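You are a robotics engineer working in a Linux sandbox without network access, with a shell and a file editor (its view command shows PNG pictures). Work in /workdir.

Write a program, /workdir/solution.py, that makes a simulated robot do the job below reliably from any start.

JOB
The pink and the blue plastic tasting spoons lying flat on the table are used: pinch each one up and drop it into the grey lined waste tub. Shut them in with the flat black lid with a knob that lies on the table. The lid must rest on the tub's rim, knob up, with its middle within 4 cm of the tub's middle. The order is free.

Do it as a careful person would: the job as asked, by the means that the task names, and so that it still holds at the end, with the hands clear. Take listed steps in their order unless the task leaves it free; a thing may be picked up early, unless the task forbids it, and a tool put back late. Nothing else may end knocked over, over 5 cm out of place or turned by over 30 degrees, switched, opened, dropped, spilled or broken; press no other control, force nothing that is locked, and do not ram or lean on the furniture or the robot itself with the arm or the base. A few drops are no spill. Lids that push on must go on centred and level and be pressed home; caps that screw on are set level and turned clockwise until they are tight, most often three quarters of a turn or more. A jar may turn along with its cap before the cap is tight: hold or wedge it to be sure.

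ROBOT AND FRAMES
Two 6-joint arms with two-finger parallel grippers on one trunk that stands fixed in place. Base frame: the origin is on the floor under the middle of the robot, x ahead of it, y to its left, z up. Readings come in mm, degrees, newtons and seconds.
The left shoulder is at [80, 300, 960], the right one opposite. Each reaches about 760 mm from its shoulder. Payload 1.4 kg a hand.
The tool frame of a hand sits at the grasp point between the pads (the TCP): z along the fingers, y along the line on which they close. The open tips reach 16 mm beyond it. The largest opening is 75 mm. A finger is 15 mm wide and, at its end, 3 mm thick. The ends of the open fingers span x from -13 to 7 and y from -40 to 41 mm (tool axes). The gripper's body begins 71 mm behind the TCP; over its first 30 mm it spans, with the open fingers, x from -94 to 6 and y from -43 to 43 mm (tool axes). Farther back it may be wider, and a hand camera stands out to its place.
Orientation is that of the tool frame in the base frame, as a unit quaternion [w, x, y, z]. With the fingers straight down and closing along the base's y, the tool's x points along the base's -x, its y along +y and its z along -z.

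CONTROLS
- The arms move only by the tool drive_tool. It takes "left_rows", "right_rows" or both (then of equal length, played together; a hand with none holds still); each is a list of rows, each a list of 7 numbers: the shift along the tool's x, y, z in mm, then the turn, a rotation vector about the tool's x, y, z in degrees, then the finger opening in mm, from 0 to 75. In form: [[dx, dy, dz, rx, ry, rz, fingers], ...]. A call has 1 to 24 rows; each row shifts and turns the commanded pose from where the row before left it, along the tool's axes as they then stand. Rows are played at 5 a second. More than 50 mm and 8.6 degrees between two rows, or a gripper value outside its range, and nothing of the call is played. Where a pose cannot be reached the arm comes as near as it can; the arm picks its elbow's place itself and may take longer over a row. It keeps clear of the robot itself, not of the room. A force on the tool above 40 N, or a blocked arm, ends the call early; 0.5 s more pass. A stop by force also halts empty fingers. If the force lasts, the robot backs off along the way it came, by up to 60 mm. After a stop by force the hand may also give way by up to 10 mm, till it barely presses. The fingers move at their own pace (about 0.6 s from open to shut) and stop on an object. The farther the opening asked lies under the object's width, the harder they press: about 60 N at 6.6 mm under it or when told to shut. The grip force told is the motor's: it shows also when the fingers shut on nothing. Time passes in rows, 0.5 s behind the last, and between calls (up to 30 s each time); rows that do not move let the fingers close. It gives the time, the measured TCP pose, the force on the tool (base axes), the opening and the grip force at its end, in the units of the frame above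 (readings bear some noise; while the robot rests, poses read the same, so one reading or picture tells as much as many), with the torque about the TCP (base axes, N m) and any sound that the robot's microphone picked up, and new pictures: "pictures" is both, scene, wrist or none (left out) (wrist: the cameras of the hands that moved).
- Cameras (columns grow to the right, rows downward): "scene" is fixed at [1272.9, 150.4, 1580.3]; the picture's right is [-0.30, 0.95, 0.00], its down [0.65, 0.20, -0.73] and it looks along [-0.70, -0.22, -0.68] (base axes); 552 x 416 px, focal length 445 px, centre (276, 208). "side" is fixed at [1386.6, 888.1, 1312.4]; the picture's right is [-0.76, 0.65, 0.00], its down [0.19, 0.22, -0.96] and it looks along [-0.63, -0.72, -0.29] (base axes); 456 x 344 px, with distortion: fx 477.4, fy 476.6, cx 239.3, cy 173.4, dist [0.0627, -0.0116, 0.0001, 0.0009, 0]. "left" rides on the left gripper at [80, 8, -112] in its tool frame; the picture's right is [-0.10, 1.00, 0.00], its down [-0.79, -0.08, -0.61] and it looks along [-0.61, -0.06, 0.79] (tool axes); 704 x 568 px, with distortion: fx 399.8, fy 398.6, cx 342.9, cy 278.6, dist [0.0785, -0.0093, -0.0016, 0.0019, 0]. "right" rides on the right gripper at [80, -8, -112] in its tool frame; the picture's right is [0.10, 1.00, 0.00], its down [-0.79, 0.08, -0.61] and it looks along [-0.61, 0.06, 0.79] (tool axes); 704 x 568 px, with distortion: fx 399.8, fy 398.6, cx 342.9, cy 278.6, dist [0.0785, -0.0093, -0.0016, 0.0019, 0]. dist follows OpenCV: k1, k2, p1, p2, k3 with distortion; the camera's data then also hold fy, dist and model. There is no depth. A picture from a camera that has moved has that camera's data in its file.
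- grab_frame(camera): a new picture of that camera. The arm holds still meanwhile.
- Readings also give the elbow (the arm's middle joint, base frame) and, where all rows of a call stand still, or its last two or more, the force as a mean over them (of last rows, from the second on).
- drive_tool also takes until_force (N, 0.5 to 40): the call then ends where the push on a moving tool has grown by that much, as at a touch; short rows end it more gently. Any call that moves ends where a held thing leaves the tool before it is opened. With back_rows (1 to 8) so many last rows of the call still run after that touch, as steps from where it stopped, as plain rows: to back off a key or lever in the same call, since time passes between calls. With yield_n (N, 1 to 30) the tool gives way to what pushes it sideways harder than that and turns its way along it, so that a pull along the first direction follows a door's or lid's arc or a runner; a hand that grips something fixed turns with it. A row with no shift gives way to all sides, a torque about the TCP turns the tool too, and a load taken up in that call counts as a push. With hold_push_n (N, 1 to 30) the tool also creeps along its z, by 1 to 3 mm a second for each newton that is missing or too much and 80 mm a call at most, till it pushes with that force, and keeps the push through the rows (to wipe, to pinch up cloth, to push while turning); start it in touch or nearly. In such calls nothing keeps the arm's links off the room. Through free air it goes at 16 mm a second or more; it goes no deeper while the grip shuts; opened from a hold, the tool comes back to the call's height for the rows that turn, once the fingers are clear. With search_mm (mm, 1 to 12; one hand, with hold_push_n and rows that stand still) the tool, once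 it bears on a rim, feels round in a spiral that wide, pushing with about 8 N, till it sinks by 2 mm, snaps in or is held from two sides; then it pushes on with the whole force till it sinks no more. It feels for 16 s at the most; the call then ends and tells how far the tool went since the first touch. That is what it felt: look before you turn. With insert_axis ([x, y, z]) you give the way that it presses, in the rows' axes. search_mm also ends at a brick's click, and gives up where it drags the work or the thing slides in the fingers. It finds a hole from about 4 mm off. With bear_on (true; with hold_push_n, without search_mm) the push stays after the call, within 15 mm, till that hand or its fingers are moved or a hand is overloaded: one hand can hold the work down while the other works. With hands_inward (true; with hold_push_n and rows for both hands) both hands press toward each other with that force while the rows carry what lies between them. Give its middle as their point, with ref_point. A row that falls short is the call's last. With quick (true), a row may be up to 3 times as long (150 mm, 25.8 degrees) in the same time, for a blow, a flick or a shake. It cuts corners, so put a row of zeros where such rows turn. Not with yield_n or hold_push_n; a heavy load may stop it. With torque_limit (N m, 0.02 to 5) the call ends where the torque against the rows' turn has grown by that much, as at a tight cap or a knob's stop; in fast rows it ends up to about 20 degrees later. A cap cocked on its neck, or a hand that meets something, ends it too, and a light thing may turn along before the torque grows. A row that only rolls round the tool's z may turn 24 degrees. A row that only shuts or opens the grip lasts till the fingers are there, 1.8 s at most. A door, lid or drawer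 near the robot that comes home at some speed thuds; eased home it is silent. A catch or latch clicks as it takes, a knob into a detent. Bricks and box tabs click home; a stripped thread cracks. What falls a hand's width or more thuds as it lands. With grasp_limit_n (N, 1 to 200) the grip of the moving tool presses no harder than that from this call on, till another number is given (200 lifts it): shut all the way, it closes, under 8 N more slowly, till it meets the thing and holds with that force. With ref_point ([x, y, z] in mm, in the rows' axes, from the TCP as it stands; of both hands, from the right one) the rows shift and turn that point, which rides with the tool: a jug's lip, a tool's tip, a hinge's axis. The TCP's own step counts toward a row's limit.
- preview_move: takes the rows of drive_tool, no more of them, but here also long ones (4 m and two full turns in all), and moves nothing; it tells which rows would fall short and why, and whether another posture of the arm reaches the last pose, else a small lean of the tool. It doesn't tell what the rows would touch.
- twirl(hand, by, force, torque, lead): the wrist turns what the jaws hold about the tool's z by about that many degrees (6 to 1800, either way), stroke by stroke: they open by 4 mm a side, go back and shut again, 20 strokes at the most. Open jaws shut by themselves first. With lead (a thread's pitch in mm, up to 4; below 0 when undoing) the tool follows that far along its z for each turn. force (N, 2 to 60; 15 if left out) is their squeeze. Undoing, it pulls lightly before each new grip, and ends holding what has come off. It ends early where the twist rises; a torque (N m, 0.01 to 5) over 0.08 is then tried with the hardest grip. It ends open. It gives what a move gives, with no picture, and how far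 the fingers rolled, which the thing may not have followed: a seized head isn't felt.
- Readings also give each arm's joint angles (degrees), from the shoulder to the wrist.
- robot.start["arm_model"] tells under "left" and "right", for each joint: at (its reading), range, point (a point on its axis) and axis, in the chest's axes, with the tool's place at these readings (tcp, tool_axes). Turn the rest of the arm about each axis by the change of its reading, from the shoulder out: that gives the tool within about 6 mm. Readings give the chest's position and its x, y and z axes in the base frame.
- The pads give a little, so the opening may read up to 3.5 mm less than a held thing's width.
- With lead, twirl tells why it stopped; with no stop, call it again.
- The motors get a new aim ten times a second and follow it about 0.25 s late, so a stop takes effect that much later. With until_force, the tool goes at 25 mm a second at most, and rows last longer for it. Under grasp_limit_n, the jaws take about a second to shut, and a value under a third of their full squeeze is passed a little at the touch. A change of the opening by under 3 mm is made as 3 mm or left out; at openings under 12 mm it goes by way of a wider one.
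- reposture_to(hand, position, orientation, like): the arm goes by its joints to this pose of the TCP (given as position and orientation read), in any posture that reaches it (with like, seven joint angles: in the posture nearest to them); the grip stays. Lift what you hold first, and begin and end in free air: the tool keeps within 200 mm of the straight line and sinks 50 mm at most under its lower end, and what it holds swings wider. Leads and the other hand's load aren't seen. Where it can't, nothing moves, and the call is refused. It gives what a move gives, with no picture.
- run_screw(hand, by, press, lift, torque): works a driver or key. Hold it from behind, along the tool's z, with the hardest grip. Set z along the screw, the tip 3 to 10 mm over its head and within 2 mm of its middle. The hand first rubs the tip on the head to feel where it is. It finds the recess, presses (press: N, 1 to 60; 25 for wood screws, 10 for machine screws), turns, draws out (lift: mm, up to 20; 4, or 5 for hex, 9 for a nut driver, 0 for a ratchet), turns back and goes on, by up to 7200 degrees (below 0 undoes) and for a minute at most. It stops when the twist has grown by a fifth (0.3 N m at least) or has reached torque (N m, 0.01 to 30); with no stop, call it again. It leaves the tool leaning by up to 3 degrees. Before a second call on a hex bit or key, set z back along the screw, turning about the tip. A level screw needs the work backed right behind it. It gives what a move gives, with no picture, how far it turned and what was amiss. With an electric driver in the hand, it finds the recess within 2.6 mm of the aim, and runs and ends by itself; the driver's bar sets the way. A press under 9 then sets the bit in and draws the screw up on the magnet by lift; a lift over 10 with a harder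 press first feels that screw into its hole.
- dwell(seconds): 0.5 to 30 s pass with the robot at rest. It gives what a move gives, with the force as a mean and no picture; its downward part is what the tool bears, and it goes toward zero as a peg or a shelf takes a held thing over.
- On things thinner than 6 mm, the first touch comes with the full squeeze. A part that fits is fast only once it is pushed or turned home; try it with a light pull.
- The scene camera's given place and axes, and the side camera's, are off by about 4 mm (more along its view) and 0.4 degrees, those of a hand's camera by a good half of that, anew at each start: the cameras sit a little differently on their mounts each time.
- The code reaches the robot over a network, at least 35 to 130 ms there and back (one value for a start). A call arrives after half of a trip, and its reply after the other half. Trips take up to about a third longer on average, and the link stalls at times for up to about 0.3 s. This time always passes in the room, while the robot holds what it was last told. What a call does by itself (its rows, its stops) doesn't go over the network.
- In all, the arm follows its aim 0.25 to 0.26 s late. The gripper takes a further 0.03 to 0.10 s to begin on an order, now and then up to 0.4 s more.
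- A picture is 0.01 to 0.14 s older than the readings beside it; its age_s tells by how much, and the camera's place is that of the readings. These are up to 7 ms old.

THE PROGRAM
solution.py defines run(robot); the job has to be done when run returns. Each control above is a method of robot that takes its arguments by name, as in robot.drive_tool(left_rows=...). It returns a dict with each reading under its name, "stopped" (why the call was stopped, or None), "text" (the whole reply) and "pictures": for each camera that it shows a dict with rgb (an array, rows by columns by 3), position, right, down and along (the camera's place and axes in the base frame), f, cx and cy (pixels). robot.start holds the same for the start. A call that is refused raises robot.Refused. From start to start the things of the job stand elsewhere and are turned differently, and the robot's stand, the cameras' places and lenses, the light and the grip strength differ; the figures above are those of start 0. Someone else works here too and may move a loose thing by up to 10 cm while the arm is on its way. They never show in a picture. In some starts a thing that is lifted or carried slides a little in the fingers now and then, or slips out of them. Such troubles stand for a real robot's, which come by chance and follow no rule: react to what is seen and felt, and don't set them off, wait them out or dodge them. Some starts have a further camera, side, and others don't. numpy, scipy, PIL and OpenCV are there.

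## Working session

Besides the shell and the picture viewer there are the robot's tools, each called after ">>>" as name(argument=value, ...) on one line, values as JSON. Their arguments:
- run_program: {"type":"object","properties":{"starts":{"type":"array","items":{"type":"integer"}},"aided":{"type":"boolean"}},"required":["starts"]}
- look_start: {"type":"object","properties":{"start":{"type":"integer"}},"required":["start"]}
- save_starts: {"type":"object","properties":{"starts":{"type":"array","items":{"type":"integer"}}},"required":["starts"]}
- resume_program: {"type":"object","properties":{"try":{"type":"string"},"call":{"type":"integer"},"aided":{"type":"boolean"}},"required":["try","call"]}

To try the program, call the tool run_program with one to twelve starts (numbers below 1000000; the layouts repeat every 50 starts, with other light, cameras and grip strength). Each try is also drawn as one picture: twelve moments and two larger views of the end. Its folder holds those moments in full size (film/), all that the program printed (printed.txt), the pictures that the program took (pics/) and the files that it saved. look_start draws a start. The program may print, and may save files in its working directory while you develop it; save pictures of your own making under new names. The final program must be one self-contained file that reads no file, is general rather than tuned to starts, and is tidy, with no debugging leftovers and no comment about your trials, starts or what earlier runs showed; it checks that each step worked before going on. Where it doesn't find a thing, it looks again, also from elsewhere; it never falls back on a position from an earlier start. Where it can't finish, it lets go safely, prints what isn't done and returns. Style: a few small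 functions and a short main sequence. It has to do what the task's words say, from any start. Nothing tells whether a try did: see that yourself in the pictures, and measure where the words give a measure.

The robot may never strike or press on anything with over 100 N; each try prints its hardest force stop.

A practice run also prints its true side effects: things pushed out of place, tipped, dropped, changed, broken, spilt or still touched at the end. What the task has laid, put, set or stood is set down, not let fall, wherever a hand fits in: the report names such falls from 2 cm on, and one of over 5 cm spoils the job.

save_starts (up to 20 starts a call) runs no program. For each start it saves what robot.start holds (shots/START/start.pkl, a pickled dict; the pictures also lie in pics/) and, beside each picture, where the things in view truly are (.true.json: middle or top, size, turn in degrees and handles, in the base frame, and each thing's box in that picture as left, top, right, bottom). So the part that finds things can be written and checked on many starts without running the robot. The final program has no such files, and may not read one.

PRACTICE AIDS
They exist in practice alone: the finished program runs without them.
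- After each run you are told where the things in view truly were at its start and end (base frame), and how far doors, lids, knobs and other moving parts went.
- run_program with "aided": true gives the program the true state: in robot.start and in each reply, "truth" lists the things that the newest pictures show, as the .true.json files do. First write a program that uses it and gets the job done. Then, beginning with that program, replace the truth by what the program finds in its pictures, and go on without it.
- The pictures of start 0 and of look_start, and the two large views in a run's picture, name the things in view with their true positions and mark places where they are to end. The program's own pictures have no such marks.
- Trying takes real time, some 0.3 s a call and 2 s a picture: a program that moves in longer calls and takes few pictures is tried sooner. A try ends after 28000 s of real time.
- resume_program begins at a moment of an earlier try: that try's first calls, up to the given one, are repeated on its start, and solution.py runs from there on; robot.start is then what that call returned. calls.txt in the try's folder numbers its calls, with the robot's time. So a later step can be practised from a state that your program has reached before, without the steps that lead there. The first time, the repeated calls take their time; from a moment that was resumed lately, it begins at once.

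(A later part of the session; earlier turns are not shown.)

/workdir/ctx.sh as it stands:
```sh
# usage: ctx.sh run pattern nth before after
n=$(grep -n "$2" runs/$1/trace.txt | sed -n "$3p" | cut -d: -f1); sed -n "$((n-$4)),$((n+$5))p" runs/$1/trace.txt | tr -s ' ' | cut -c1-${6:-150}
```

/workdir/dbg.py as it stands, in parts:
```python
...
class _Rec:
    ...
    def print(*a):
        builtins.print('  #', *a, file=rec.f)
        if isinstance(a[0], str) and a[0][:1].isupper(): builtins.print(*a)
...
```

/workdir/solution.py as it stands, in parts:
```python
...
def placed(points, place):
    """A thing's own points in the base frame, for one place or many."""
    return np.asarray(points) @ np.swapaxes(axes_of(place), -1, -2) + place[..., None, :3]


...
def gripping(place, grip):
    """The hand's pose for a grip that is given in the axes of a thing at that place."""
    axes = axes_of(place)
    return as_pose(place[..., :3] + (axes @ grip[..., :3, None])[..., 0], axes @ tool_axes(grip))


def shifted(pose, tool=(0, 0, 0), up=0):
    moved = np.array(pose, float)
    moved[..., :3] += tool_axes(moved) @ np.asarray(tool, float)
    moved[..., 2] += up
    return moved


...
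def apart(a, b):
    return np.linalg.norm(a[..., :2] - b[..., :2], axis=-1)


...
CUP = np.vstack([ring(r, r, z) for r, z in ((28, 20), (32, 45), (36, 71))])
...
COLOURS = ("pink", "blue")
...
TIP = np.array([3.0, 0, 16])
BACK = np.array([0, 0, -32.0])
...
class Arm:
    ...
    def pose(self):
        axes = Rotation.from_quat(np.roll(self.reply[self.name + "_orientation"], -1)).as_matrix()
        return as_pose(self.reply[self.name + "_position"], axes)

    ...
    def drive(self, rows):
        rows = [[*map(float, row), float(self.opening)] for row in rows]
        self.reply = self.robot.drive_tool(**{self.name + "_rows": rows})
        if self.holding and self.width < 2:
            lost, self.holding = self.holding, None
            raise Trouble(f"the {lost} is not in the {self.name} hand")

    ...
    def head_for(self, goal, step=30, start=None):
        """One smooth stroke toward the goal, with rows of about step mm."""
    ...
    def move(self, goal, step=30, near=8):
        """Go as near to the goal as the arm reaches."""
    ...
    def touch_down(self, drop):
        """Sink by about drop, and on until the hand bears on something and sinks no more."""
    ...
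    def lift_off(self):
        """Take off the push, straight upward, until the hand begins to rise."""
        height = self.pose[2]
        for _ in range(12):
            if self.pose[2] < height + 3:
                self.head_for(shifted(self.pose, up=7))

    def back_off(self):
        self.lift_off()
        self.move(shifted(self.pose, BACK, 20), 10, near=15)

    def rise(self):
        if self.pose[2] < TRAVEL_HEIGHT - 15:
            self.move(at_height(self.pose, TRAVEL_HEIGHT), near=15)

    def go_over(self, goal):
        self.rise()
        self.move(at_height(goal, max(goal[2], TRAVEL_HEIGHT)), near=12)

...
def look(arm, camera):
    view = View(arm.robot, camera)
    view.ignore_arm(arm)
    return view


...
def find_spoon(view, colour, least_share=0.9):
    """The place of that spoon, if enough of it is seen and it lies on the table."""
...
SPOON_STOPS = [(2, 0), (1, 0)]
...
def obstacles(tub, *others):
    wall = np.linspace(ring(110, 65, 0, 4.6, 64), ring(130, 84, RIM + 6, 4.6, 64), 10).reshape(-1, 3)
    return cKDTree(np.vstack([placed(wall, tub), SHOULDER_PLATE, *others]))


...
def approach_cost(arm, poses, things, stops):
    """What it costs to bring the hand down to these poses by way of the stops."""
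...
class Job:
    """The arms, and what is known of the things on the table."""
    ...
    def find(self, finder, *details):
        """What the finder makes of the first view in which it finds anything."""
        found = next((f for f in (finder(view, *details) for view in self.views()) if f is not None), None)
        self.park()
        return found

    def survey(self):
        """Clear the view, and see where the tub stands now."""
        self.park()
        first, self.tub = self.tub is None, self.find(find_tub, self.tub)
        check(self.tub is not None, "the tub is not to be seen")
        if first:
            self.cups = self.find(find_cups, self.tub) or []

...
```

>>> run_program(starts=[3,4,7,9,15,17], aided=true)

```text
start 3: the program ran to its end; ended at 175 s after 111 calls; force stops 0; side effects: none; picture: runs/014_start3/film.png
truly, at the start (base frame, mm): tasting spoon middle [529.0, 289.0, 752.0], turned -49.0 degrees; lined waste tub middle [442.0, 60.0, 810.0], turned 0.0 degrees; tasting spoon middle [698.0, 179.0, 752.0], turned 175.0 degrees; chocolate hopper lid middle [459.0, -266.0, 774.0], turned -27.0 degrees; sundae bowl middle [440.0, -570.0, 773.0], turned -90.0 degrees; blue striped paper cup middle [655.0, 440.0, 786.0], turned 60.0 degrees; data lead plug middle [728.0, -265.0, 753.0], turned -165.0 degrees; pink striped paper cup middle [655.0, 540.0, 786.0], turned 10.0 degrees; data lead plug middle [756.0, -452.0, 753.0], turned -140.0 degrees; sundae bowl middle [440.0, -705.0, 773.0], turned -90.0 degrees; kitchen scale middle [700.0, -590.0, 759.0], turned -90.0 degrees; paper cup middle [655.0, 640.0, 786.0], turned -40.0 degrees
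truly, at the end (base frame, mm): tasting spoon middle [386.0, 56.0, 756.0], turned -25.0 degrees; lined waste tub middle [442.0, 60.0, 810.0], turned 0.0 degrees; tasting spoon middle [428.0, 60.0, 756.0], turned 126.0 degrees; chocolate hopper lid middle [444.0, 55.0, 884.0], turned -86.0 degrees; sundae bowl middle [440.0, -570.0, 773.0], turned -90.0 degrees; sundae bowl middle [440.0, -705.0, 773.0], turned -90.0 degrees; pink striped paper cup middle [655.0, 540.0, 786.0], turned 10.0 degrees; paper cup middle [655.0, 640.0, 786.0], turned -40.0 degrees; blue striped paper cup middle [655.0, 440.0, 786.0], turned 60.0 degrees; measuring jug middle [470.0, -910.0, 822.0], turned -70.0 degrees; dial middle [630.0, -770.0, 798.0], turned to 0.0 degrees (shut 0.0, open 355.0); kitchen timer middle [630.0, -770.0, 767.0], turned -90.0 degrees; kitchen scale middle [700.0, -590.0, 759.0], turned -90.0 degrees
truly, parts that move: dial turns from 0 (shut) to 355 (open) degrees: 0 at the start, 0 to 0 on the way, 0 at the end
Pinch pink left [-10.   0.   0.   4.] 6.2
Pinch blue left [-10. 180.   0.  40.] 6.5
Carry right 1 [90.  0. 28.] 0
Knob right 31.8 [-0.9 -0.7  1.7] 0.84
Done: both spoons are in the tub and the lid is on it.
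calls 112

start 4: the program ran to its end; ended at 402 s after 254 calls; force stops 0; side effects: none; picture: runs/014_start4/film.png
truly, at the start (base frame, mm): tasting spoon middle [202.0, 171.0, 752.0], turned 24.0 degrees; lined waste tub middle [533.0, 109.0, 810.0], turned 45.0 degrees; tasting spoon middle [438.0, 204.0, 752.0], turned 32.0 degrees; chocolate hopper lid middle [660.0, -233.0, 774.0], turned -67.0 degrees; blue striped paper cup middle [258.0, 385.0, 786.0], turned 105.0 degrees; tasting spoon middle [327.0, 532.0, 752.0], turned -40.0 degrees; pink striped paper cup middle [187.0, 456.0, 786.0], turned 55.0 degrees; small white ice cream cup middle [682.0, 449.0, 804.0], turned -100.0 degrees; paper cup middle [117.0, 527.0, 786.0], turned 5.0 degrees; green striped paper cup middle [194.0, 605.0, 786.0], turned -155.0 degrees
truly, at the end (base frame, mm): tasting spoon middle [590.0, 99.0, 757.0], turned 56.0 degrees; lined waste tub middle [533.0, 109.0, 810.0], turned 45.0 degrees; tasting spoon middle [459.0, 184.0, 752.0], turned 54.0 degrees; chocolate hopper lid middle [660.0, -233.0, 774.0], turned -67.0 degrees; tasting spoon middle [327.0, 532.0, 752.0], turned -40.0 degrees; green striped paper cup middle [194.0, 605.0, 786.0], turned -155.0 degrees; pink striped paper cup middle [187.0, 456.0, 786.0], turned 55.0 degrees; blue striped paper cup middle [258.0, 385.0, 786.0], turned 105.0 degrees; paper cup middle [117.0, 527.0, 786.0], turned 5.0 degrees; small white ice cream cup middle [682.0, 449.0, 804.0], turned -100.0 degrees
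Pinch pink left [-10.  10.   4. -20.] 7.0
Trouble: the blue spoon is not in the left hand
Trouble: the blue spoon is not in the left hand
Trouble: the blue spoon is not in the left hand
Trouble: the blue spoon is not in the left hand
Trouble: the blue spoon is not in the left hand
Trouble: the blue spoon is not in the left hand
Trouble: the blue spoon is not in the left hand
Trouble: the blue spoon is not in the left hand
Not done: the blue spoon is not in the tub.
Not done: the tub is not shut.
calls 255

start 7: the program ran to its end; ended at 310 s after 208 calls; force stops 0; side effects: none; picture: runs/014_start7/film.png
truly, at the start (base frame, mm): tasting spoon middle [255.0, 147.0, 752.0], turned -150.0 degrees; lined waste tub middle [552.0, -21.0, 810.0], turned 45.0 degrees; tasting spoon middle [461.0, 198.0, 752.0], turned -144.0 degrees; chocolate hopper lid middle [742.0, -188.0, 774.0], turned 51.0 degrees; blue striped paper cup middle [293.0, 350.0, 786.0], turned 105.0 degrees; tasting spoon middle [362.0, 496.0, 752.0], turned -40.0 degrees; pink striped paper cup middle [223.0, 421.0, 786.0], turned 55.0 degrees; paper cup middle [152.0, 491.0, 786.0], turned 5.0 degrees; green striped paper cup middle [230.0, 569.0, 786.0], turned -155.0 degrees; small white ice cream cup middle [718.0, 414.0, 804.0], turned -100.0 degrees; paper cup middle [85.0, 566.0, 786.0], turned -45.0 degrees; paper cup middle [163.0, 643.0, 786.0], turned 155.0 degrees
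truly, at the end (base frame, mm): tasting spoon middle [585.0, -35.0, 756.0], turned -167.0 degrees; lined waste tub middle [552.0, -21.0, 810.0], turned 45.0 degrees; tasting spoon middle [592.0, -27.0, 760.0], turned -149.0 degrees; chocolate hopper lid middle [553.0, -28.0, 884.0], turned 133.0 degrees; green striped paper cup middle [230.0, 569.0, 786.0], turned -155.0 degrees; tasting spoon middle [362.0, 496.0, 752.0], turned -40.0 degrees; pink striped paper cup middle [223.0, 421.0, 786.0], turned 55.0 degrees; paper cup middle [163.0, 643.0, 786.0], turned 155.0 degrees; paper cup middle [152.0, 491.0, 786.0], turned 5.0 degrees; blue striped paper cup middle [293.0, 350.0, 786.0], turned 105.0 degrees; serving tray middle [322.0, 746.0, 758.0], turned -43.0 degrees; paper cup middle [85.0, 566.0, 786.0], turned -45.0 degrees
truly, parts that move: kitchen scale tare button slides from 0 (shut) to 2 (open) mm: -0 at the start, -0 to -0 on the way, -0 at the end
Pinch pink left [-10. 180.   0.   0.] 7.5
Pinch blue left [-10. 180.   0.   4.] 7.5
Drag [inf 16.] [-65.8  30.5  32.2 -43.6  -0.   40. ] [-60. -80.]
Drag [13.  4.] [-62.4  47.9  33.8 -50.7  -0.   24. ] [-20. -60.]
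Carry right 1 [-90.  -0.  36.] 0
Knob right 31.9 [ 0.5  1.  -0.2] 0.86
Done: both spoons are in the tub and the lid is on it.
calls 209

start 9: the program ran to its end; ended at 279 s after 182 calls; force stops 0; side effects: none; picture: runs/014_start9/film.png
truly, at the start (base frame, mm): tasting spoon middle [225.0, 126.0, 752.0], turned 9.0 degrees; lined waste tub middle [555.0, -22.0, 810.0], turned 45.0 degrees; tasting spoon middle [509.0, 176.0, 752.0], turned -171.0 degrees; chocolate hopper lid middle [754.0, -233.0, 774.0], turned 45.0 degrees; blue striped paper cup middle [293.0, 350.0, 786.0], turned 105.0 degrees; tasting spoon middle [362.0, 496.0, 752.0], turned -40.0 degrees; pink striped paper cup middle [223.0, 421.0, 786.0], turned 55.0 degrees; paper cup middle [152.0, 491.0, 786.0], turned 5.0 degrees; green striped paper cup middle [230.0, 569.0, 786.0], turned -155.0 degrees; small white ice cream cup middle [718.0, 414.0, 804.0], turned -100.0 degrees; paper cup middle [85.0, 566.0, 786.0], turned -45.0 degrees; paper cup middle [163.0, 643.0, 786.0], turned 155.0 degrees
truly, at the end (base frame, mm): lined waste tub middle [555.0, -22.0, 810.0], turned 45.0 degrees; tasting spoon middle [601.0, -42.0, 756.0], turned -144.0 degrees; chocolate hopper lid middle [565.0, -16.0, 884.0], turned 136.0 degrees; green striped paper cup middle [230.0, 569.0, 786.0], turned -155.0 degrees; tasting spoon middle [362.0, 496.0, 752.0], turned -40.0 degrees; pink striped paper cup middle [223.0, 421.0, 786.0], turned 55.0 degrees; paper cup middle [163.0, 643.0, 786.0], turned 155.0 degrees; paper cup middle [152.0, 491.0, 786.0], turned 5.0 degrees; blue striped paper cup middle [293.0, 350.0, 786.0], turned 105.0 degrees; serving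 tray middle [322.0, 746.0, 758.0], turned -43.0 degrees; paper cup middle [85.0, 566.0, 786.0], turned -45.0 degrees; sponge middle [445.0, 912.0, 766.0]
Elsewhere [ 60.4 -61.1  -2.7  50.4]
Pinch pink right [-10.   0.   0.   4.] 6.7
Pinch blue left [-10. 180.  -4.   4.] 7.7
Drag [inf  4.] [-64.5  48.9  33.2 -40.7  -0.   32. ] [-100.  -80.]
Carry right 1 [-90.  -0.  32.] 0
Knob right 31.7 [3.3 0.3 1.8] 0.93
Done: both spoons are in the tub and the lid is on it.
calls 183

start 15: the program ran to its end; ended at 348 s after 217 calls; force stops 0; side effects: none; picture: runs/014_start15/film.png
truly, at the start (base frame, mm): tasting spoon middle [282.0, 185.0, 752.0], turned -160.0 degrees; lined waste tub middle [457.0, -11.0, 810.0], turned 45.0 degrees; tasting spoon middle [576.0, 217.0, 752.0], turned -74.0 degrees; chocolate hopper lid middle [742.0, -178.0, 774.0], turned -147.0 degrees; blue striped paper cup middle [329.0, 385.0, 786.0], turned 105.0 degrees; pink striped paper cup middle [258.0, 456.0, 786.0], turned 55.0 degrees; tasting spoon middle [397.0, 532.0, 752.0], turned -40.0 degrees; paper cup middle [187.0, 527.0, 786.0], turned 5.0 degrees; green striped paper cup middle [265.0, 605.0, 786.0], turned -155.0 degrees; small white ice cream cup middle [753.0, 449.0, 804.0], turned -100.0 degrees; paper cup middle [198.0, 679.0, 786.0], turned 155.0 degrees
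truly, at the end (base frame, mm): lined waste tub middle [457.0, -11.0, 810.0], turned 45.0 degrees; tasting spoon middle [467.0, -33.0, 756.0], turned 9.0 degrees; chocolate hopper lid middle [465.0, -19.0, 884.0], turned -46.0 degrees; green striped paper cup middle [265.0, 605.0, 786.0], turned -155.0 degrees; pink striped paper cup middle [258.0, 456.0, 786.0], turned 55.0 degrees; paper cup middle [187.0, 527.0, 786.0], turned 5.0 degrees; tasting spoon middle [397.0, 532.0, 752.0], turned -40.0 degrees; paper cup middle [198.0, 679.0, 786.0], turned 155.0 degrees; blue striped paper cup middle [329.0, 385.0, 786.0], turned 105.0 degrees; paper cup middle [120.0, 601.0, 786.0], turned -45.0 degrees; serving tray middle [357.0, 781.0, 758.0], turned -43.0 degrees
Elsewhere [ 15.8 -47.9   4.9 333.2]
Pinch pink left [-10. 190.   0.  12.] 7.3
Pinch blue left [-10.   0.   4.  12.] 6.6
Drag [inf  9.] [  57.3  -18.1   32.2 -203.1    0.    40. ] [-60. -20.]
Drag [6. 6.] [  25.6  -67.    33.2 -199.6    0.    32. ] [-60. -80.]
Carry right 4 [90.  0. 44.] 0
Knob right 31.7 [2.5 0.3 0.9] 0.85
Done: both spoons are in the tub and the lid is on it.
calls 218

start 17: the program ran to its end; ended at 349 s after 232 calls; force stops 0; side effects: none; picture: runs/014_start17/film.png
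truly, at the start (base frame, mm): tasting spoon middle [432.0, 77.0, 752.0], turned 104.0 degrees; lined waste tub middle [564.0, -25.0, 810.0], turned 45.0 degrees; tasting spoon middle [481.0, 283.0, 752.0], turned 84.0 degrees; chocolate hopper lid middle [754.0, -339.0, 774.0], turned -19.0 degrees; blue striped paper cup middle [329.0, 315.0, 786.0], turned 105.0 degrees; pink striped paper cup middle [258.0, 385.0, 786.0], turned 55.0 degrees; tasting spoon middle [397.0, 461.0, 752.0], turned -40.0 degrees; paper cup middle [187.0, 456.0, 786.0], turned 5.0 degrees; small white ice cream cup middle [753.0, 378.0, 804.0], turned -100.0 degrees
truly, at the end (base frame, mm): tasting spoon middle [523.0, -54.0, 756.0], turned 144.0 degrees; lined waste tub middle [565.0, -25.0, 810.0], turned 45.0 degrees; tasting spoon middle [510.0, -19.0, 761.0], turned 45.0 degrees; chocolate hopper lid middle [556.0, -17.0, 884.0], turned -46.0 degrees; green striped paper cup middle [265.0, 534.0, 786.0], turned -155.0 degrees; paper cup middle [187.0, 456.0, 786.0], turned 5.0 degrees; tasting spoon middle [397.0, 461.0, 752.0], turned -40.0 degrees; pink striped paper cup middle [258.0, 385.0, 786.0], turned 55.0 degrees; serving tray middle [357.0, 711.0, 758.0], turned -43.0 degrees; blue striped paper cup middle [329.0, 315.0, 786.0], turned 105.0 degrees
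Pinch pink left [-10. 180.   0.  40.] 6.5
Pinch blue left [-10.   0.   0.   4.] 7.2
Drag [12.  8.] [ -85.7    3.2   33.2 -342.5   -0.    32. ] [-120.    0.]
Drag [11.  5.] [-61.5  14.5  34.2  17.2  -0.   16. ] [-20. -20.]
Carry right 11 [ 0.  0. 40.] 20
Knob right 60.0 [-1.4  0.1  2. ] 0.69
Carry right 1 [90.  0. 32.] 0
Knob right 31.9 [3.4 2.7 4.9] 0.62
Done: both spoons are in the tub and the lid is on it.
calls 233
```

```bash
cd /workdir && sh ctx.sh 014_start4 "Trouble" 1 24 0 140; echo; sh ctx.sh 014_start4 "Trouble" 3 22 0 140; grep -n "TRUE" runs/014_start4/trace.txt | cut -c1-150; cat pics.py
```

```text
40 grab_frame left
41 t=72 l n=21 [307. 557.1 964.9 45.9 0.6 10.4] w=39.8 g=0 F=[-2.1, -2.2, -0.5] 
42 grab_frame scene
 # tub [534.9 100.5 750. 43.6 0. 0. ] 0.59 [0.59]
43 grab_frame scene
 # spoon blue 0.8 [440.2 199.5 749.9 31.9 -0. 0. ]
44 t=77 l n=14 [379.9 219.7 957.1 61.5 -3.6 -19.8] w=44.7 g=0 F=[4.3, 1.2, 0.3] 
45 t=79 l n=7 [427. 215.3 829.7 62.1 -4.4 -19.7] w=44.7 g=0 F=[-5.5, -0.7, 1.6] 
46 t=80 l n=3 [430.5 214.2 823.6 62. -4.1 -20.2] w=44.7 g=0 F=[-4.6, 0.7, 0.4] 
47 grab_frame left
 # spoon blue 0.92 [435.5 198.1 749.8 26.4 0.8 0.2]
48 t=82 l n=4 [423.1 206.6 796.2 57.1 -8. -19. ] w=44.7 g=0 F=[-1.1, 0.0, 1.7] 
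49 grab_frame left
 # spoon blue 0.93 [436.9 198.3 749. 26.3 0.3 -0.1]
50 t=85 l n=5 [416.8 193.9 778. 55.6 -7.6 -20. ] w=44.7 g=0 F=[-5.0, 0.4, 1.7] 
51 t=86 l n=5 [417.6 193.5 769.8 55.5 -7.8 -20.1] w=44.7 g=0 F=[-1.3, 0.2, 3.5] 
52 t=88 l n=4 [417.7 193.4 769.5 55.5 -7.8 -20.1] w=44.9 g=0 F=[-2.3, 0.5, 6.5] 
53 t=89 l n=4 [417.7 193.4 769.4 55.7 -8. -20.4] w=44.9 g=0 F=[-2.5, 2.2, 7.8] 
54 grab_frame left
55 t=91 l n=3 [416.6 193.8 768.2 55.8 -7.6 -20.5] w=23.8 g=0 F=[-4.8, 1.7, 5.4] 
56 t=92 l n=3 [416.6 193.8 768.1 55.8 -7.6 -20.5] w=18.9 g=0 F=[2.9, 2.5, 5.5] 
57 t=93 l n=3 [416.1 193.8 767.9 55.8 -7.6 -20.7] w=15.0 g=0 F=[0.3, 2.3, 6.2] 
58 t=94 l n=3 [416.4 192.6 769.6 55.9 -7.8 -21.1] w=6.0 g=1 F=[0.9, 1.9, 5.0] 
59 t=96 l n=3 [416.9 192.1 769.9 56.1 -8.1 -21.3] w=0.0 g=46 F=[0.7, 0.9, 4.7] 
 # Trouble: the blue spoon is not in the left hand

89 grab_frame scene TRUE spoon [442.0, 198.0, 752.0] 40.0 0;
 # tub [535.2 100.4 750. 41.3 0. 0. ] 0.57 [0.56]
90 grab_frame scene
 # spoon blue 0.83 [444.2 194.4 749.9 40. -0. 0. ]
91 t=146 l n=15 [434.3 222.3 958.2 69.6 -7.8 -19.2] w=45.4 g=0 F=[2.1, 0.5, -1.0] 
92 t=148 l n=7 [441.5 217.3 830.5 69.8 -9.4 -19.2] w=45.4 g=0 F=[0.0, 0.6, 2.2] 
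93 t=149 l n=3 [437.7 218.3 824. 70.2 -8.1 -20.1] w=45.4 g=0 F=[-0.1, -0.7, 2.6] 
94 grab_frame left
 # spoon blue 0.96 [440.7 195.5 748.6 34.6 0.7 0.6]
95 t=151 l n=4 [432.6 207.8 792.2 64.9 -7.3 -20.3] w=45.4 g=0 F=[2.0, 1.1, 0.3] 
96 grab_frame left
 # spoon blue 0.94 [441.2 193.4 748.8 34.2 0. 0.2]
97 t=154 l n=4 [436. 197.9 780.3 63.7 -8.5 -19.5] w=45.4 g=0 F=[-3.3, -0.6, 2.4] 
98 t=155 l n=5 [435.7 197.8 769.5 63.6 -8.3 -19.6] w=45.4 g=0 F=[-1.1, 0.6, 2.8] 
99 t=157 l n=4 [435.7 197.8 769.3 63.7 -8.4 -19.6] w=45.4 g=0 F=[-0.4, 1.3, 4.6] 
100 t=158 l n=4 [435.7 197.8 769.1 63.8 -8.3 -20. ] w=45.6 g=0 F=[-2.4, 2.0, 7.5] 
101 grab_frame left
102 t=160 l n=3 [432.5 198.9 767.7 64. -7.9 -20.2] w=24.5 g=0 F=[-2.9, 1.7, 6.7] 
103 t=161 l n=3 [432.8 198.4 767.6 63.9 -7.9 -20.1] w=18.5 g=0 F=[-1.9, 1.1, 4.9] 
104 t=162 l n=3 [433.6 197.9 767.4 64. -8.1 -20. ] w=14.6 g=0 F=[-4.3, 0.4, 5.3] 
105 t=164 l n=3 [434.3 196.5 768.3 64.1 -8.6 -20.8] w=7.1 g=1 F=[-2.9, 0.7, 4.4] 
106 t=165 l n=3 [434.6 196.1 768.8 64.2 -8.8 -20.9] w=0.0 g=44 F=[-2.3, 1.5, 4.2] 
 # Trouble: the blue spoon is not in the left hand
9:9 grab_frame scene TRUE spoon [202.0, 171.0, 752.0] 24.0 0; TRUE e tub [533.0, 109.0, 810.0] 45.0 0; TRUE spoon [438.0, 204.0, 752.0] 32.0 0; TRUE r
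36:31 grab_frame scene TRUE spoon [496.0, 94.0, 960.0] 57.0 67;
42:36 grab_frame scene TRUE spoon [590.0, 99.0, 757.0] 56.0 3;
80:66 grab_frame scene TRUE spoon [439.0, 202.0, 752.0] 37.0 0;
108:89 grab_frame scene TRUE spoon [442.0, 198.0, 752.0] 40.0 0;
137:113 grab_frame scene TRUE spoon [443.0, 197.0, 752.0] 42.0 0;
166:137 grab_frame scene TRUE spoon [445.0, 195.0, 752.0] 47.0 0;
200:164 grab_frame scene TRUE spoon [447.0, 193.0, 752.0] 49.0 0;
235:192 grab_frame scene TRUE spoon [449.0, 190.0, 752.0] 49.0 0;
270:220 grab_frame scene TRUE spoon [453.0, 188.0, 752.0] 51.0 0;
306:249 grab_frame scene TRUE spoon [459.0, 184.0, 752.0] 54.0 0;
import pickle,sys,cv2,numpy as np,glob
run=sorted(glob.glob(f'/workdir/runs/*{sys.argv[1]}'))[-1];L=pickle.load(open(run+'/log.pkl','rb'))
if len(sys.argv)==2: print(run,[(i,*r['pictures']) for i,(n,k,r) in enumerate(L) if r.get('pictures')]);sys.exit()
ims=[]
for a in sys.argv[2:]:
    p=list(L[int(a)][2]['pictures'].values())[0];im=cv2.resize(p['rgb'][...,::-1],(480,380),interpolation=cv2.INTER_AREA);cv2.putText(im,a,(5,20),0,.6,(0,255,255),2);ims.append(im)
n=min(3,len(ims)) if len(ims)!=4 else 2
while len(ims)%n: ims.append(ims[0]*0)
cv2.imwrite('/workdir/v/a.png',np.vstack([np.hstack(ims[i:i+n]) for i in range(0,len(ims),n)]))
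```

```bash
cd /workdir && python3 pics.py 014_start4 43 49 54 101; grep -c . runs/011_start2/trace.txt; ls runs | tail -12; head -50 x1.py
```

```text
41
010_start2
010_start3
010_start4
010_start6
010_start7
011_start2
014_start15
014_start17
014_start3
014_start4
014_start7
014_start9

def run(robot):
    arm = Arm(robot, "left")
    def tr():
        r = robot.grab_frame(camera="left")
        return [(t["centre"][:2], t.get("yaw")) for t in r["truth"] if "spoon" in t["name"] and abs(t["centre"][0]-630) < 60]
    for arm.opening in (24, 19, 15):
        arm.head_for(shifted(arm.pose, up=float(np.clip(arm.reply["left_ft_force"][2] - 5, -3, 3))))
    print("A", arm.pose[:3], tr())
    for k in range(8):
        arm.grip(7)
        a = (arm.width, arm.reply["left_grasp_force"], round(arm.pose[2], 1), arm.reply["left_ft_force"][2])
        arm.opening = 15
        arm.head_for(shifted(arm.pose, up=float(np.clip(arm.reply["left_ft_force"][2] - 5, -3, 3))))
        print("N", *a, round(arm.pose[2], 1), tr())
    arm.grip(0, "spoon")
    arm.move(shifted(arm.pose, BACK, 20), 10, near=15)
    print("W", arm.width)
```

View /workdir/v/a.png

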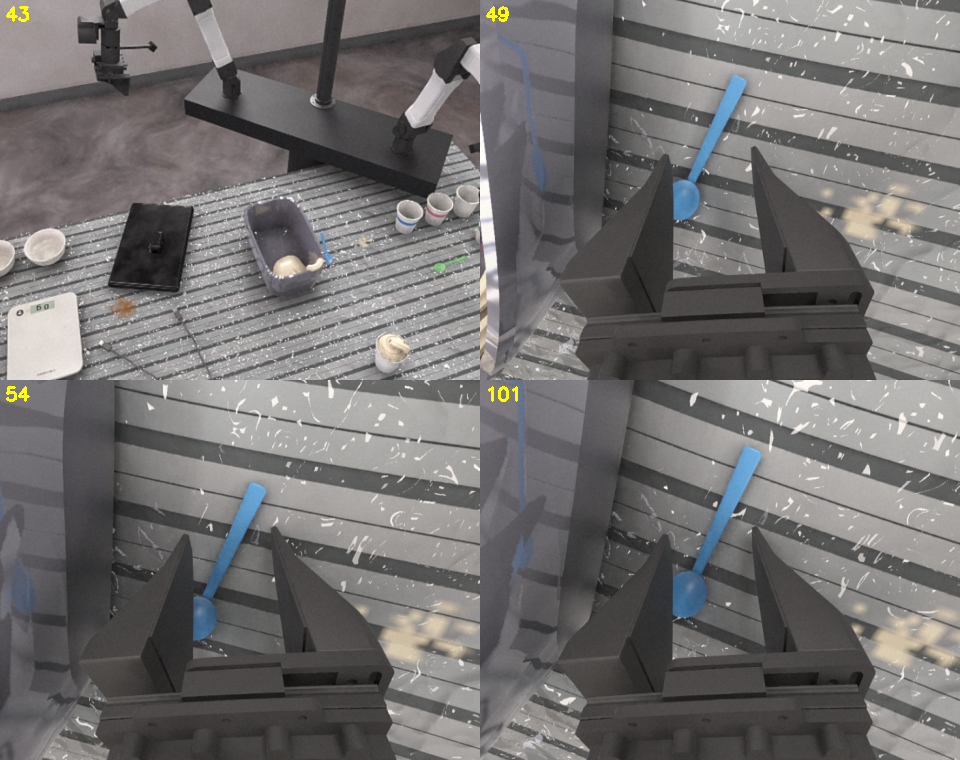

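```bash
cd /workdir && cat > x2.py <<'EOF'

def run(robot):
    job = Job(robot); job.survey(); arm = job.arms[0]
    sp = {c: job.find(find_spoon, c) for c in COLOURS}
    colour = min(COLOURS, key=lambda c: abs(apart(sp[c], arm.base) - 400) + 3 * max(0, 240 - apart(sp[c], job.tub)))
    seen = sp[colour]; things = obstacles(job.tub, *[placed(CUP, c) for c in job.cups])
    T = [(-10, 0, b, l) for l in (4, 30) for b in (8, -8, 14, -14, 20, -20, 26, -26)]
    T += [(-10, s, 0, l) for l in (-20, 0, 20, 40) for s in (15, -30, 45)]
    T += [(-10, 25, 10, 0), (-10, -25, 10, 0), (-10, 0, 10, -20), (-10, 0, -10, -20), (-40, 0, 14, 4), (-40, 0, -14, 4), (10, 0, 14, 4), (10, 0, -14, 4), (10, 0, 22, 4), (10, 0, -22, 4)]
    T += [(36, 0, 0, 4), (36, 0, 10, 4), (36, 45, 0, 20), (36, -45, 0, 4)]
    out = []
    for along, skew, bank, lean in T:
        grips = shifted(np.array([[along, 0, 0, f + s, bank, lean] for f in (0, 180) for s in (skew, -skew)], float), -TIP)
        costs = approach_cost(arm, gripping(seen, grips), things, SPOON_STOPS)
        if costs.min() > 20: out.append(f"{along},{skew},{bank},{lean}:-"); continue
        grip = grips[np.argmin(costs)]; arm.opening = 45
        try:
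            if abs(gripping(seen, grip)[3] - arm.pose[3]) > 60 or apart(arm.pose, seen) > 90: arm.go_over(shifted(gripping(seen, grip), BACK))
            for back in (1.3, 1):
                arm.move(shifted(gripping(seen, grip), back * BACK), near=5)
                s = find_spoon(look(arm, arm.name), colour, 0.3); seen = seen if s is None else s
            snug = 15 if along < 20 else 32
            arm.opening = snug + 15 + abs(skew) / 2
            arm.move(shifted(gripping(seen, grip), up=18), 10, near=3); arm.touch_down(12)
            for arm.opening in snug + np.array([9, 4, 0, -8.5]):
                arm.head_for(shifted(arm.pose, up=np.clip(arm.push - 5, -2.5, 3)))
            arm.grip(0); w = arm.width
            arm.grip(snug + 5); arm.lift_off(); arm.head_for(shifted(arm.pose, up=25))
            out.append(f"{along},{skew},{bank},{lean}:{w}"); print("res", out[-1])
        except Trouble as t: out.append(f"{along},{skew},{bank},{lean}:T"); arm.rise()
    print("R", colour, "  ".join(out))
EOF
cat src/*.py x2.py dbg.py > solution.py
```

```text
(no output)
```

>>> run_program(starts=[3,17,57], aided=true)

```text
start 3: the program ran to its end; ended at 929 s after 657 calls; force stops 2, the hardest at 40 N; side effects: none; picture: runs/015_start3/film.png
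truly, at the start (base frame, mm): tasting spoon middle [529.0, 289.0, 752.0], turned -49.0 degrees; lined waste tub middle [442.0, 60.0, 810.0], turned 0.0 degrees; tasting spoon middle [698.0, 179.0, 752.0], turned 175.0 degrees; chocolate hopper lid middle [459.0, -266.0, 774.0], turned -27.0 degrees; sundae bowl middle [440.0, -570.0, 773.0], turned -90.0 degrees; blue striped paper cup middle [655.0, 440.0, 786.0], turned 60.0 degrees; data lead plug middle [728.0, -265.0, 753.0], turned -165.0 degrees; pink striped paper cup middle [655.0, 540.0, 786.0], turned 10.0 degrees; data lead plug middle [756.0, -452.0, 753.0], turned -140.0 degrees; sundae bowl middle [440.0, -705.0, 773.0], turned -90.0 degrees; kitchen scale middle [700.0, -590.0, 759.0], turned -90.0 degrees; paper cup middle [655.0, 640.0, 786.0], turned -40.0 degrees
truly, at the end (base frame, mm): tasting spoon middle [603.0, 344.0, 752.0], turned -164.0 degrees; lined waste tub middle [442.0, 60.0, 810.0], turned 0.0 degrees; tasting spoon middle [698.0, 179.0, 752.0], turned 175.0 degrees; chocolate hopper lid middle [459.0, -266.0, 774.0], turned -27.0 degrees; blue striped paper cup middle [655.0, 440.0, 786.0], turned 60.0 degrees; pink striped paper cup middle [655.0, 540.0, 786.0], turned 10.0 degrees; sundae bowl middle [440.0, -570.0, 773.0], turned -90.0 degrees; sundae bowl middle [440.0, -705.0, 773.0], turned -90.0 degrees; tasting spoon middle [807.0, 495.0, 752.0], turned -85.0 degrees; paper cup middle [655.0, 640.0, 786.0], turned -40.0 degrees; green striped paper cup middle [765.0, 640.0, 786.0], turned 160.0 degrees; measuring jug middle [470.0, -910.0, 822.0], turned -70.0 degrees; dial middle [630.0, -770.0, 798.0], turned to 0.0 degrees (shut 0.0, open 355.0); kitchen timer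 middle [630.0, -770.0, 767.0], turned -90.0 degrees; kitchen scale middle [700.0, -590.0, 759.0], turned -90.0 degrees
truly, parts that move: dial turns from 0 (shut) to 355 (open) degrees: 0 at the start, 0 to 0 on the way, 0 at the end; kitchen scale tare button slides from 0 (shut) to 2 (open) mm: -0 at the start, -0 to -0 on the way, -0 at the end
R pink -10,0,8,4:7.0  -10,0,-8,4:0.0  -10,0,14,4:0.0  -10,0,-14,4:6.8  -10,0,20,4:0.0  -10,0,-20,4:-  -10,0,26,4:0.0  -10,0,-26,4:-  -10,0,8,30:7.5  -10,0,-8,30:7.2  -10,0,14,30:0.0  -10,0,-14,30:0.0  -10,0,20,30:0.0  -10,0,-20,30:0.0  -10,0,26,30:0.0  -10,0,-26,30:-  -10,15,0,-20:7.0  -10,-30,0,-20:0.0  -10,45,0,-20:0.0  -10,15,0,0:6.5  -10,-30,0,0:5.8  -10,45,0,0:-  -10,15,0,20:7.5  -10,-30,0,20:0.0  -10,45,0,20:0.0  -10,15,0,40:7.2  -10,-30,0,40:0.0  -10,45,0,40:0.0  -10,25,10,0:-  -10,-25,10,0:-  -10,0,10,-20:-  -10,0,-10,-20:-  -40,0,14,4:-  -40,0,-14,4:-  10,0,14,4:-  10,0,-14,4:-  10,0,22,4:-  10,0,-22,4:-  36,0,0,4:23.0  36,0,10,4:1.5  36,45,0,20:26.8  36,-45,0,4:27.8
calls 658

start 17: the program ran to its end; ended at 811 s after 552 calls; force stops 1, the hardest at 40 N; side effects: none; picture: runs/015_start17/film.png
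truly, at the start (base frame, mm): tasting spoon middle [432.0, 77.0, 752.0], turned 104.0 degrees; lined waste tub middle [564.0, -25.0, 810.0], turned 45.0 degrees; tasting spoon middle [481.0, 283.0, 752.0], turned 84.0 degrees; chocolate hopper lid middle [754.0, -339.0, 774.0], turned -19.0 degrees; blue striped paper cup middle [329.0, 315.0, 786.0], turned 105.0 degrees; pink striped paper cup middle [258.0, 385.0, 786.0], turned 55.0 degrees; tasting spoon middle [397.0, 461.0, 752.0], turned -40.0 degrees; paper cup middle [187.0, 456.0, 786.0], turned 5.0 degrees; small white ice cream cup middle [753.0, 378.0, 804.0], turned -100.0 degrees
truly, at the end (base frame, mm): tasting spoon middle [432.0, 77.0, 752.0], turned 104.0 degrees; lined waste tub middle [564.0, -25.0, 810.0], turned 45.0 degrees; tasting spoon middle [609.0, 298.0, 752.0], turned -17.0 degrees; chocolate hopper lid middle [754.0, -339.0, 774.0], turned -19.0 degrees; small white ice cream cup middle [753.0, 378.0, 804.0], turned -100.0 degrees; tasting spoon middle [397.0, 461.0, 752.0], turned -40.0 degrees; blue striped paper cup middle [329.0, 315.0, 786.0], turned 105.0 degrees; pink striped paper cup middle [258.0, 385.0, 786.0], turned 55.0 degrees; marker pen middle [990.0, 283.0, 759.0], turned -45.0 degrees; paper cup middle [187.0, 456.0, 786.0], turned 5.0 degrees
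R blue -10,0,8,4:7.2  -10,0,-8,4:6.5  -10,0,14,4:0.0  -10,0,-14,4:0.0  -10,0,20,4:0.0  -10,0,-20,4:0.0  -10,0,26,4:0.0  -10,0,-26,4:0.4  -10,0,8,30:7.2  -10,0,-8,30:6.8  -10,0,14,30:6.1  -10,0,-14,30:0.0  -10,0,20,30:0.0  -10,0,-20,30:-  -10,0,26,30:0.0  -10,0,-26,30:-  -10,15,0,-20:6.1  -10,-30,0,-20:-  -10,45,0,-20:-  -10,15,0,0:6.1  -10,-30,0,0:7.6  -10,45,0,0:-  -10,15,0,20:0.0  -10,-30,0,20:0.0  -10,45,0,20:0.0  -10,15,0,40:7.2  -10,-30,0,40:0.0  -10,45,0,40:0.0  -10,25,10,0:-  -10,-25,10,0:-  -10,0,10,-20:-  -10,0,-10,-20:-  -40,0,14,4:-  -40,0,-14,4:-  10,0,14,4:-  10,0,-14,4:-  10,0,22,4:-  10,0,-22,4:-  36,0,0,4:-  36,0,10,4:-  36,45,0,20:-  36,-45,0,4:-
calls 553

start 57: the program ran to its end; ended at 1216 s after 848 calls; force stops 1, the hardest at 40 N; side effects: none; picture: runs/015_start57/film.png
truly, at the start (base frame, mm): tasting spoon middle [255.0, 147.0, 752.0], turned -150.0 degrees; lined waste tub middle [552.0, -21.0, 810.0], turned 45.0 degrees; tasting spoon middle [461.0, 198.0, 752.0], turned -144.0 degrees; chocolate hopper lid middle [742.0, -188.0, 774.0], turned 51.0 degrees; blue striped paper cup middle [293.0, 350.0, 786.0], turned 105.0 degrees; tasting spoon middle [362.0, 496.0, 752.0], turned -40.0 degrees; pink striped paper cup middle [223.0, 421.0, 786.0], turned 55.0 degrees; paper cup middle [152.0, 491.0, 786.0], turned 5.0 degrees; green striped paper cup middle [230.0, 569.0, 786.0], turned -155.0 degrees; small white ice cream cup middle [718.0, 414.0, 804.0], turned -100.0 degrees; paper cup middle [85.0, 566.0, 786.0], turned -45.0 degrees; paper cup middle [163.0, 643.0, 786.0], turned 155.0 degrees
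truly, at the end (base frame, mm): tasting spoon middle [255.0, 147.0, 752.0], turned -150.0 degrees; lined waste tub middle [553.0, -22.0, 810.0], turned 44.0 degrees; tasting spoon middle [516.0, 138.0, 752.0], turned -139.0 degrees; chocolate hopper lid middle [742.0, -188.0, 774.0], turned 51.0 degrees; blue striped paper cup middle [293.0, 350.0, 786.0], turned 105.0 degrees; small white ice cream cup middle [718.0, 414.0, 804.0], turned -100.0 degrees; tasting spoon middle [362.0, 496.0, 752.0], turned -40.0 degrees; pink striped paper cup middle [223.0, 421.0, 786.0], turned 55.0 degrees; data lead plug middle [843.0, -97.0, 753.0], turned -120.0 degrees
R blue -10,0,8,4:7.4  -10,0,-8,4:7.1  -10,0,14,4:0.0  -10,0,-14,4:0.0  -10,0,20,4:0.0  -10,0,-20,4:0.0  -10,0,26,4:-  -10,0,-26,4:0.0  -10,0,8,30:6.2  -10,0,-8,30:6.2  -10,0,14,30:0.0  -10,0,-14,30:0.0  -10,0,20,30:0.0  -10,0,-20,30:0.0  -10,0,26,30:-  -10,0,-26,30:0.0  -10,15,0,-20:6.1  -10,-30,0,-20:7.3  -10,45,0,-20:7.6  -10,15,0,0:7.7  -10,-30,0,0:7.2  -10,45,0,0:7.6  -10,15,0,20:7.4  -10,-30,0,20:8.0  -10,45,0,20:0.0  -10,15,0,40:6.2  -10,-30,0,40:0.0  -10,45,0,40:0.0  -10,25,10,0:0.0  -10,-25,10,0:6.8  -10,0,10,-20:0.0  -10,0,-10,-20:7.6  -40,0,14,4:8.5  -40,0,-14,4:0.0  10,0,14,4:5.6  10,0,-14,4:0.0  10,0,22,4:0.0  10,0,-22,4:0.0  36,0,0,4:-  36,0,10,4:4.0  36,45,0,20:-  36,-45,0,4:-
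calls 849
```

```bash
cd /workdir && for r in 015_start3 015_start17 015_start57; do sh ctx.sh $r "orce" 1 6 3 190; echo; done
python3 - <<'EOF'
s=open('/workdir/x2.py').read()
i=s.index('    T = [');j=s.index('    out = []')
s=s[:i]+'''    T = [(36, s, 0, l) for l in (4, 25, 42) for s in (0, 30, 50, 65, 80)] + [(36, 50, 4, 25), (36, 50, -4, 25), (36, 50, 0, -16), (-46, 0, 0, 25), (-46, 0, 0, 44)]
'''+s[j:]
s=s.replace('''            arm.grip(snug + 5); arm''','''            arm.back_off(); arm.drive(np.zeros((8, 6))); look(arm, arm.name); w = f"{w}/{arm.width}"
            arm.move(shifted(gripping(home, grip) * [1, 1, 0, 0, 0, 0] + gripping(seen, grip) * [0, 0, 1, 1, 1, 1], up=12), 10, near=6)
            arm.grip(snug + 12); arm''').replace('    out = []','    out = []; home = seen')
open('/workdir/x2.py','w').write(s)
EOF
cat src/*.py x2.py dbg.py > solution.py
```

```text
462 t=655 l n=4 [593.8 328.5 771. 13.8 -2.3 21.2] w=45.5 g=0 F=[-2.7, -0.1, 1.6] 
463 t=656 l n=4 [594.4 328.5 770.2 13.8 -2.3 21.3] w=45.5 g=0 F=[-2.2, -0.5, 3.2] 
464 t=658 l n=4 [594.5 328.7 769.8 13.8 -2.3 21.3] w=45.5 g=0 F=[0.8, -0.4, 5.5] 
465 t=659 l n=3 [594.7 329.5 769.6 14. -2.1 21.3] w=24.5 g=1 F=[-2.4, -0.5, 5.5] 
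466 t=660 l n=3 [594.6 329.9 769.6 13.7 -2.1 21.3] w=18.5 g=0 F=[-7.8, -0.6, 4.6] 
467 t=662 l n=3 [594.7 330. 769.5 13.8 -2. 21.4] w=14.8 g=0 F=[-2.2, 0.4, 4.9] 
468 t=663 l n=3 [598.9 329.8 774.5 13.7 -2.2 22.3] w=6.2 g=0 F=[4.2, 0.5, 0.4] ['stopped in row 1 (left hand): the force on the tool passed its limit at 40 N (the readings are from after the
469 t=664 l n=3 [598.8 329.8 774.5 13.9 -2.2 22.3] w=0.0 g=36 F=[2.8, -0.2, 0.6] 
470 t=666 l n=3 [598.7 329.8 774.5 13.9 -2.2 22.3] w=20.0 g=0 F=[3.4, 0.1, 0.8] 
471 t=667 l n=3 [595.2 329.3 774.2 13.8 -1.9 21.5] w=20.0 g=0 F=[-0.3, 0.5, -0.9] 

181 t=277 l n=4 [525.4 276.8 770.2 101.4 -27.4 -0.3] w=30.0 g=0 F=[-4.6, -0.8, 6.3] 
182 t=278 l n=4 [525.4 276.5 770. 101.4 -27.4 -0.6] w=30.0 g=0 F=[-7.9, 0.5, 9.8] 
183 t=279 l n=3 [526. 276.1 768.9 101.3 -27.6 -0.6] w=23.9 g=0 F=[-3.1, 0.5, 6.7] 
184 t=280 l n=3 [525.3 276.2 767.8 101.2 -27.3 -0.6] w=19.0 g=0 F=[-1.7, 0.6, 5.3] 
185 t=282 l n=3 [525.8 276.9 766.8 101.2 -27.5 -0.5] w=15.2 g=0 F=[-2.8, -0.6, 4.2] 
186 t=283 l n=3 [525.7 276.3 764.7 101.1 -27.4 -0.4] w=6.1 g=0 F=[-2.8, 0.6, 2.8] 
187 t=284 l n=3 [525.9 275.5 765.6 101.1 -27.6 -0.7] w=0.4 g=0 F=[-0.2, 0.0, -0.1] ['stopped in row 1 (left hand): the force on the tool passed its limit at 40 N (the readings are from after
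188 t=285 l n=3 [530.3 276.1 768.4 101.6 -28.6 -0.9] w=20.1 g=0 F=[1.1, -0.4, 0.6] 
189 t=286 l n=3 [525.7 276. 769. 101.5 -27.5 -0.7] w=20.1 g=0 F=[2.7, -0.4, -3.5] 
190 t=288 l n=3 [523.9 275.8 773.1 101.2 -27. -0.6] w=20.1 g=0 F=[1.5, 0.2, -1.7] 

787 grab_frame left
 # spoon blue 0.93 [520.2 137.9 750.2 228.3 1.2 -1.3]
788 t=1125 l n=4 [ 507. 135.2 783.3 -132.7 23.2 2.3] w=30.0 g=0 F=[-3.1, 2.9, 1.4] 
789 t=1127 l n=5 [ 508.8 133.3 773.3 -132.9 23.5 2.1] w=30.0 g=0 F=[-1.0, 0.7, 2.2] 
790 t=1128 l n=4 [ 508.9 133.2 772.8 -132.9 23.5 2.1] w=30.0 g=0 F=[-4.2, 1.8, 5.4] 
791 t=1130 l n=4 [ 509. 133.6 772.3 -132.9 23.5 1.9] w=30.0 g=0 F=[-4.1, 2.5, 7.8] 
792 t=1130 l n=3 [ 508.8 134.2 772.1 -132.7 23.3 1.9] w=24.0 g=0 F=[0.9, -0.9, 0.5] ['stopped in row 1 (left hand): the force on the tool passed its limit at 40 N (the readings are from afte
793 t=1132 l n=3 [ 509.1 133.8 772. -132.8 23.4 1.9] w=19.0 g=0 F=[-1.2, 0.0, 1.6] 
794 t=1133 l n=3 [ 510.8 133.3 771.6 -132.8 23.8 1.7] w=15.0 g=0 F=[-0.7, 0.6, 2.4] 
795 t=1134 l n=3 [ 511.4 133.2 771.2 -132.8 24. 1.7] w=6.0 g=0 F=[-0.8, -0.3, 3.1] 
```

>>> run_program(starts=[53,65], aided=true)

```text
start 53: the program ran to its end; ended at 145 s after 107 calls; force stops 0; side effects: none; picture: runs/016_start53/film.png
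truly, at the start (base frame, mm): tasting spoon middle [529.0, 289.0, 752.0], turned -49.0 degrees; lined waste tub middle [442.0, 60.0, 810.0], turned 0.0 degrees; tasting spoon middle [698.0, 179.0, 752.0], turned 175.0 degrees; chocolate hopper lid middle [459.0, -266.0, 774.0], turned -27.0 degrees; sundae bowl middle [440.0, -570.0, 773.0], turned -90.0 degrees; blue striped paper cup middle [655.0, 440.0, 786.0], turned 60.0 degrees; data lead plug middle [728.0, -265.0, 753.0], turned -165.0 degrees; pink striped paper cup middle [655.0, 540.0, 786.0], turned 10.0 degrees; data lead plug middle [756.0, -452.0, 753.0], turned -140.0 degrees; kitchen scale tare button middle [614.0, -645.0, 769.0], slid to -0.0 (shut 0.0, open 2.0); sundae bowl middle [440.0, -705.0, 773.0], turned -90.0 degrees; kitchen scale middle [700.0, -590.0, 759.0], turned -90.0 degrees; paper cup middle [655.0, 640.0, 786.0], turned -40.0 degrees
truly, at the end (base frame, mm): tasting spoon middle [495.0, 271.0, 752.0], turned -6.0 degrees; lined waste tub middle [442.0, 60.0, 810.0], turned 0.0 degrees; tasting spoon middle [698.0, 179.0, 752.0], turned 175.0 degrees; chocolate hopper lid middle [459.0, -266.0, 774.0], turned -27.0 degrees; blue striped paper cup middle [655.0, 440.0, 786.0], turned 60.0 degrees; sundae bowl middle [440.0, -570.0, 773.0], turned -90.0 degrees; sundae bowl middle [440.0, -705.0, 773.0], turned -90.0 degrees; pink striped paper cup middle [655.0, 540.0, 786.0], turned 10.0 degrees; tasting spoon middle [807.0, 495.0, 752.0], turned -85.0 degrees; kitchen scale tare button middle [614.0, -645.0, 769.0], slid to -0.0 (shut 0.0, open 2.0); paper cup middle [655.0, 640.0, 786.0], turned -40.0 degrees; measuring jug middle [470.0, -910.0, 822.0], turned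 -70.0 degrees; dial middle [630.0, -770.0, 798.0], turned to 0.0 degrees (shut 0.0, open 355.0); kitchen timer middle [630.0, -770.0, 767.0], turned -90.0 degrees; kitchen scale middle [700.0, -590.0, 759.0], turned -90.0 degrees; green striped paper cup middle [765.0, 640.0, 786.0], turned 160.0 degrees
truly, parts that move: kitchen scale tare button slides from 0 (shut) to 2 (open) mm: -0 at the start, -0 to -0 on the way, -0 at the end; dial turns from 0 (shut) to 355 (open) degrees: 0 at the start, 0 to 0 on the way, 0 at the end
EXC s, 0)[:24])
    ~~~~~~~~~~^^^^^^^^^^^^^^^^^^^^^^^^^^^^^^^^^^^^^^^^^^^^^^^^^^^^^^^^^^^^^^^^^
  File "solution.py", line 194, in drive
    self.reply = self.robot.drive_tool(**{self.name + "_rows": rows})
                 ~~~~~~~~~~~~~~~~~~~~~^^^^^^^^^^^^^^^^^^^^^^^^^^^^^^^
  File "solution.py", line 950, in f
    r = getattr(s.r, n)(**k); s.log.append((n, k, r))
           ~~~~~~~~~~~~^^
Refused: 79.5 is not a number from 0 to 75

calls 107

start 65: the program ran to its end; ended at 162 s after 116 calls; force stops 0; side effects: none; picture: runs/016_start65/film.png
truly, at the start (base frame, mm): tasting spoon middle [282.0, 185.0, 752.0], turned -160.0 degrees; lined waste tub middle [457.0, -11.0, 810.0], turned 45.0 degrees; tasting spoon middle [576.0, 217.0, 752.0], turned -74.0 degrees; chocolate hopper lid middle [742.0, -178.0, 774.0], turned -147.0 degrees; blue striped paper cup middle [329.0, 385.0, 786.0], turned 105.0 degrees; pink striped paper cup middle [258.0, 456.0, 786.0], turned 55.0 degrees; tasting spoon middle [397.0, 532.0, 752.0], turned -40.0 degrees; paper cup middle [187.0, 527.0, 786.0], turned 5.0 degrees; green striped paper cup middle [265.0, 605.0, 786.0], turned -155.0 degrees; small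 white ice cream cup middle [753.0, 449.0, 804.0], turned -100.0 degrees; paper cup middle [120.0, 601.0, 786.0], turned -45.0 degrees; paper cup middle [198.0, 679.0, 786.0], turned 155.0 degrees
truly, at the end (base frame, mm): tasting spoon middle [282.0, 185.0, 752.0], turned -160.0 degrees; lined waste tub middle [459.0, -28.0, 810.0], turned 41.0 degrees; tasting spoon middle [464.0, 197.0, 752.0], turned 22.0 degrees; chocolate hopper lid middle [742.0, -178.0, 774.0], turned -147.0 degrees; blue striped paper cup middle [329.0, 385.0, 786.0], turned 105.0 degrees; small white ice cream cup middle [753.0, 449.0, 804.0], turned -100.0 degrees; tasting spoon middle [397.0, 532.0, 752.0], turned -40.0 degrees; pink striped paper cup middle [258.0, 456.0, 786.0], turned 55.0 degrees; data lead plug middle [878.0, -62.0, 753.0], turned -120.0 degrees
EXC s, 0)[:24])
    ~~~~~~~~~~^^^^^^^^^^^^^^^^^^^^^^^^^^^^^^^^^^^^^^^^^^^^^^^^^^^^^^^^^^^^^^^^^
  File "solution.py", line 194, in drive
    self.reply = self.robot.drive_tool(**{self.name + "_rows": rows})
                 ~~~~~~~~~~~~~~~~~~~~~^^^^^^^^^^^^^^^^^^^^^^^^^^^^^^^
  File "solution.py", line 950, in f
    r = getattr(s.r, n)(**k); s.log.append((n, k, r))
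           ~~~~~~~~~~~~^^
Refused: 79.5 is not a number from 0 to 75

calls 116
```

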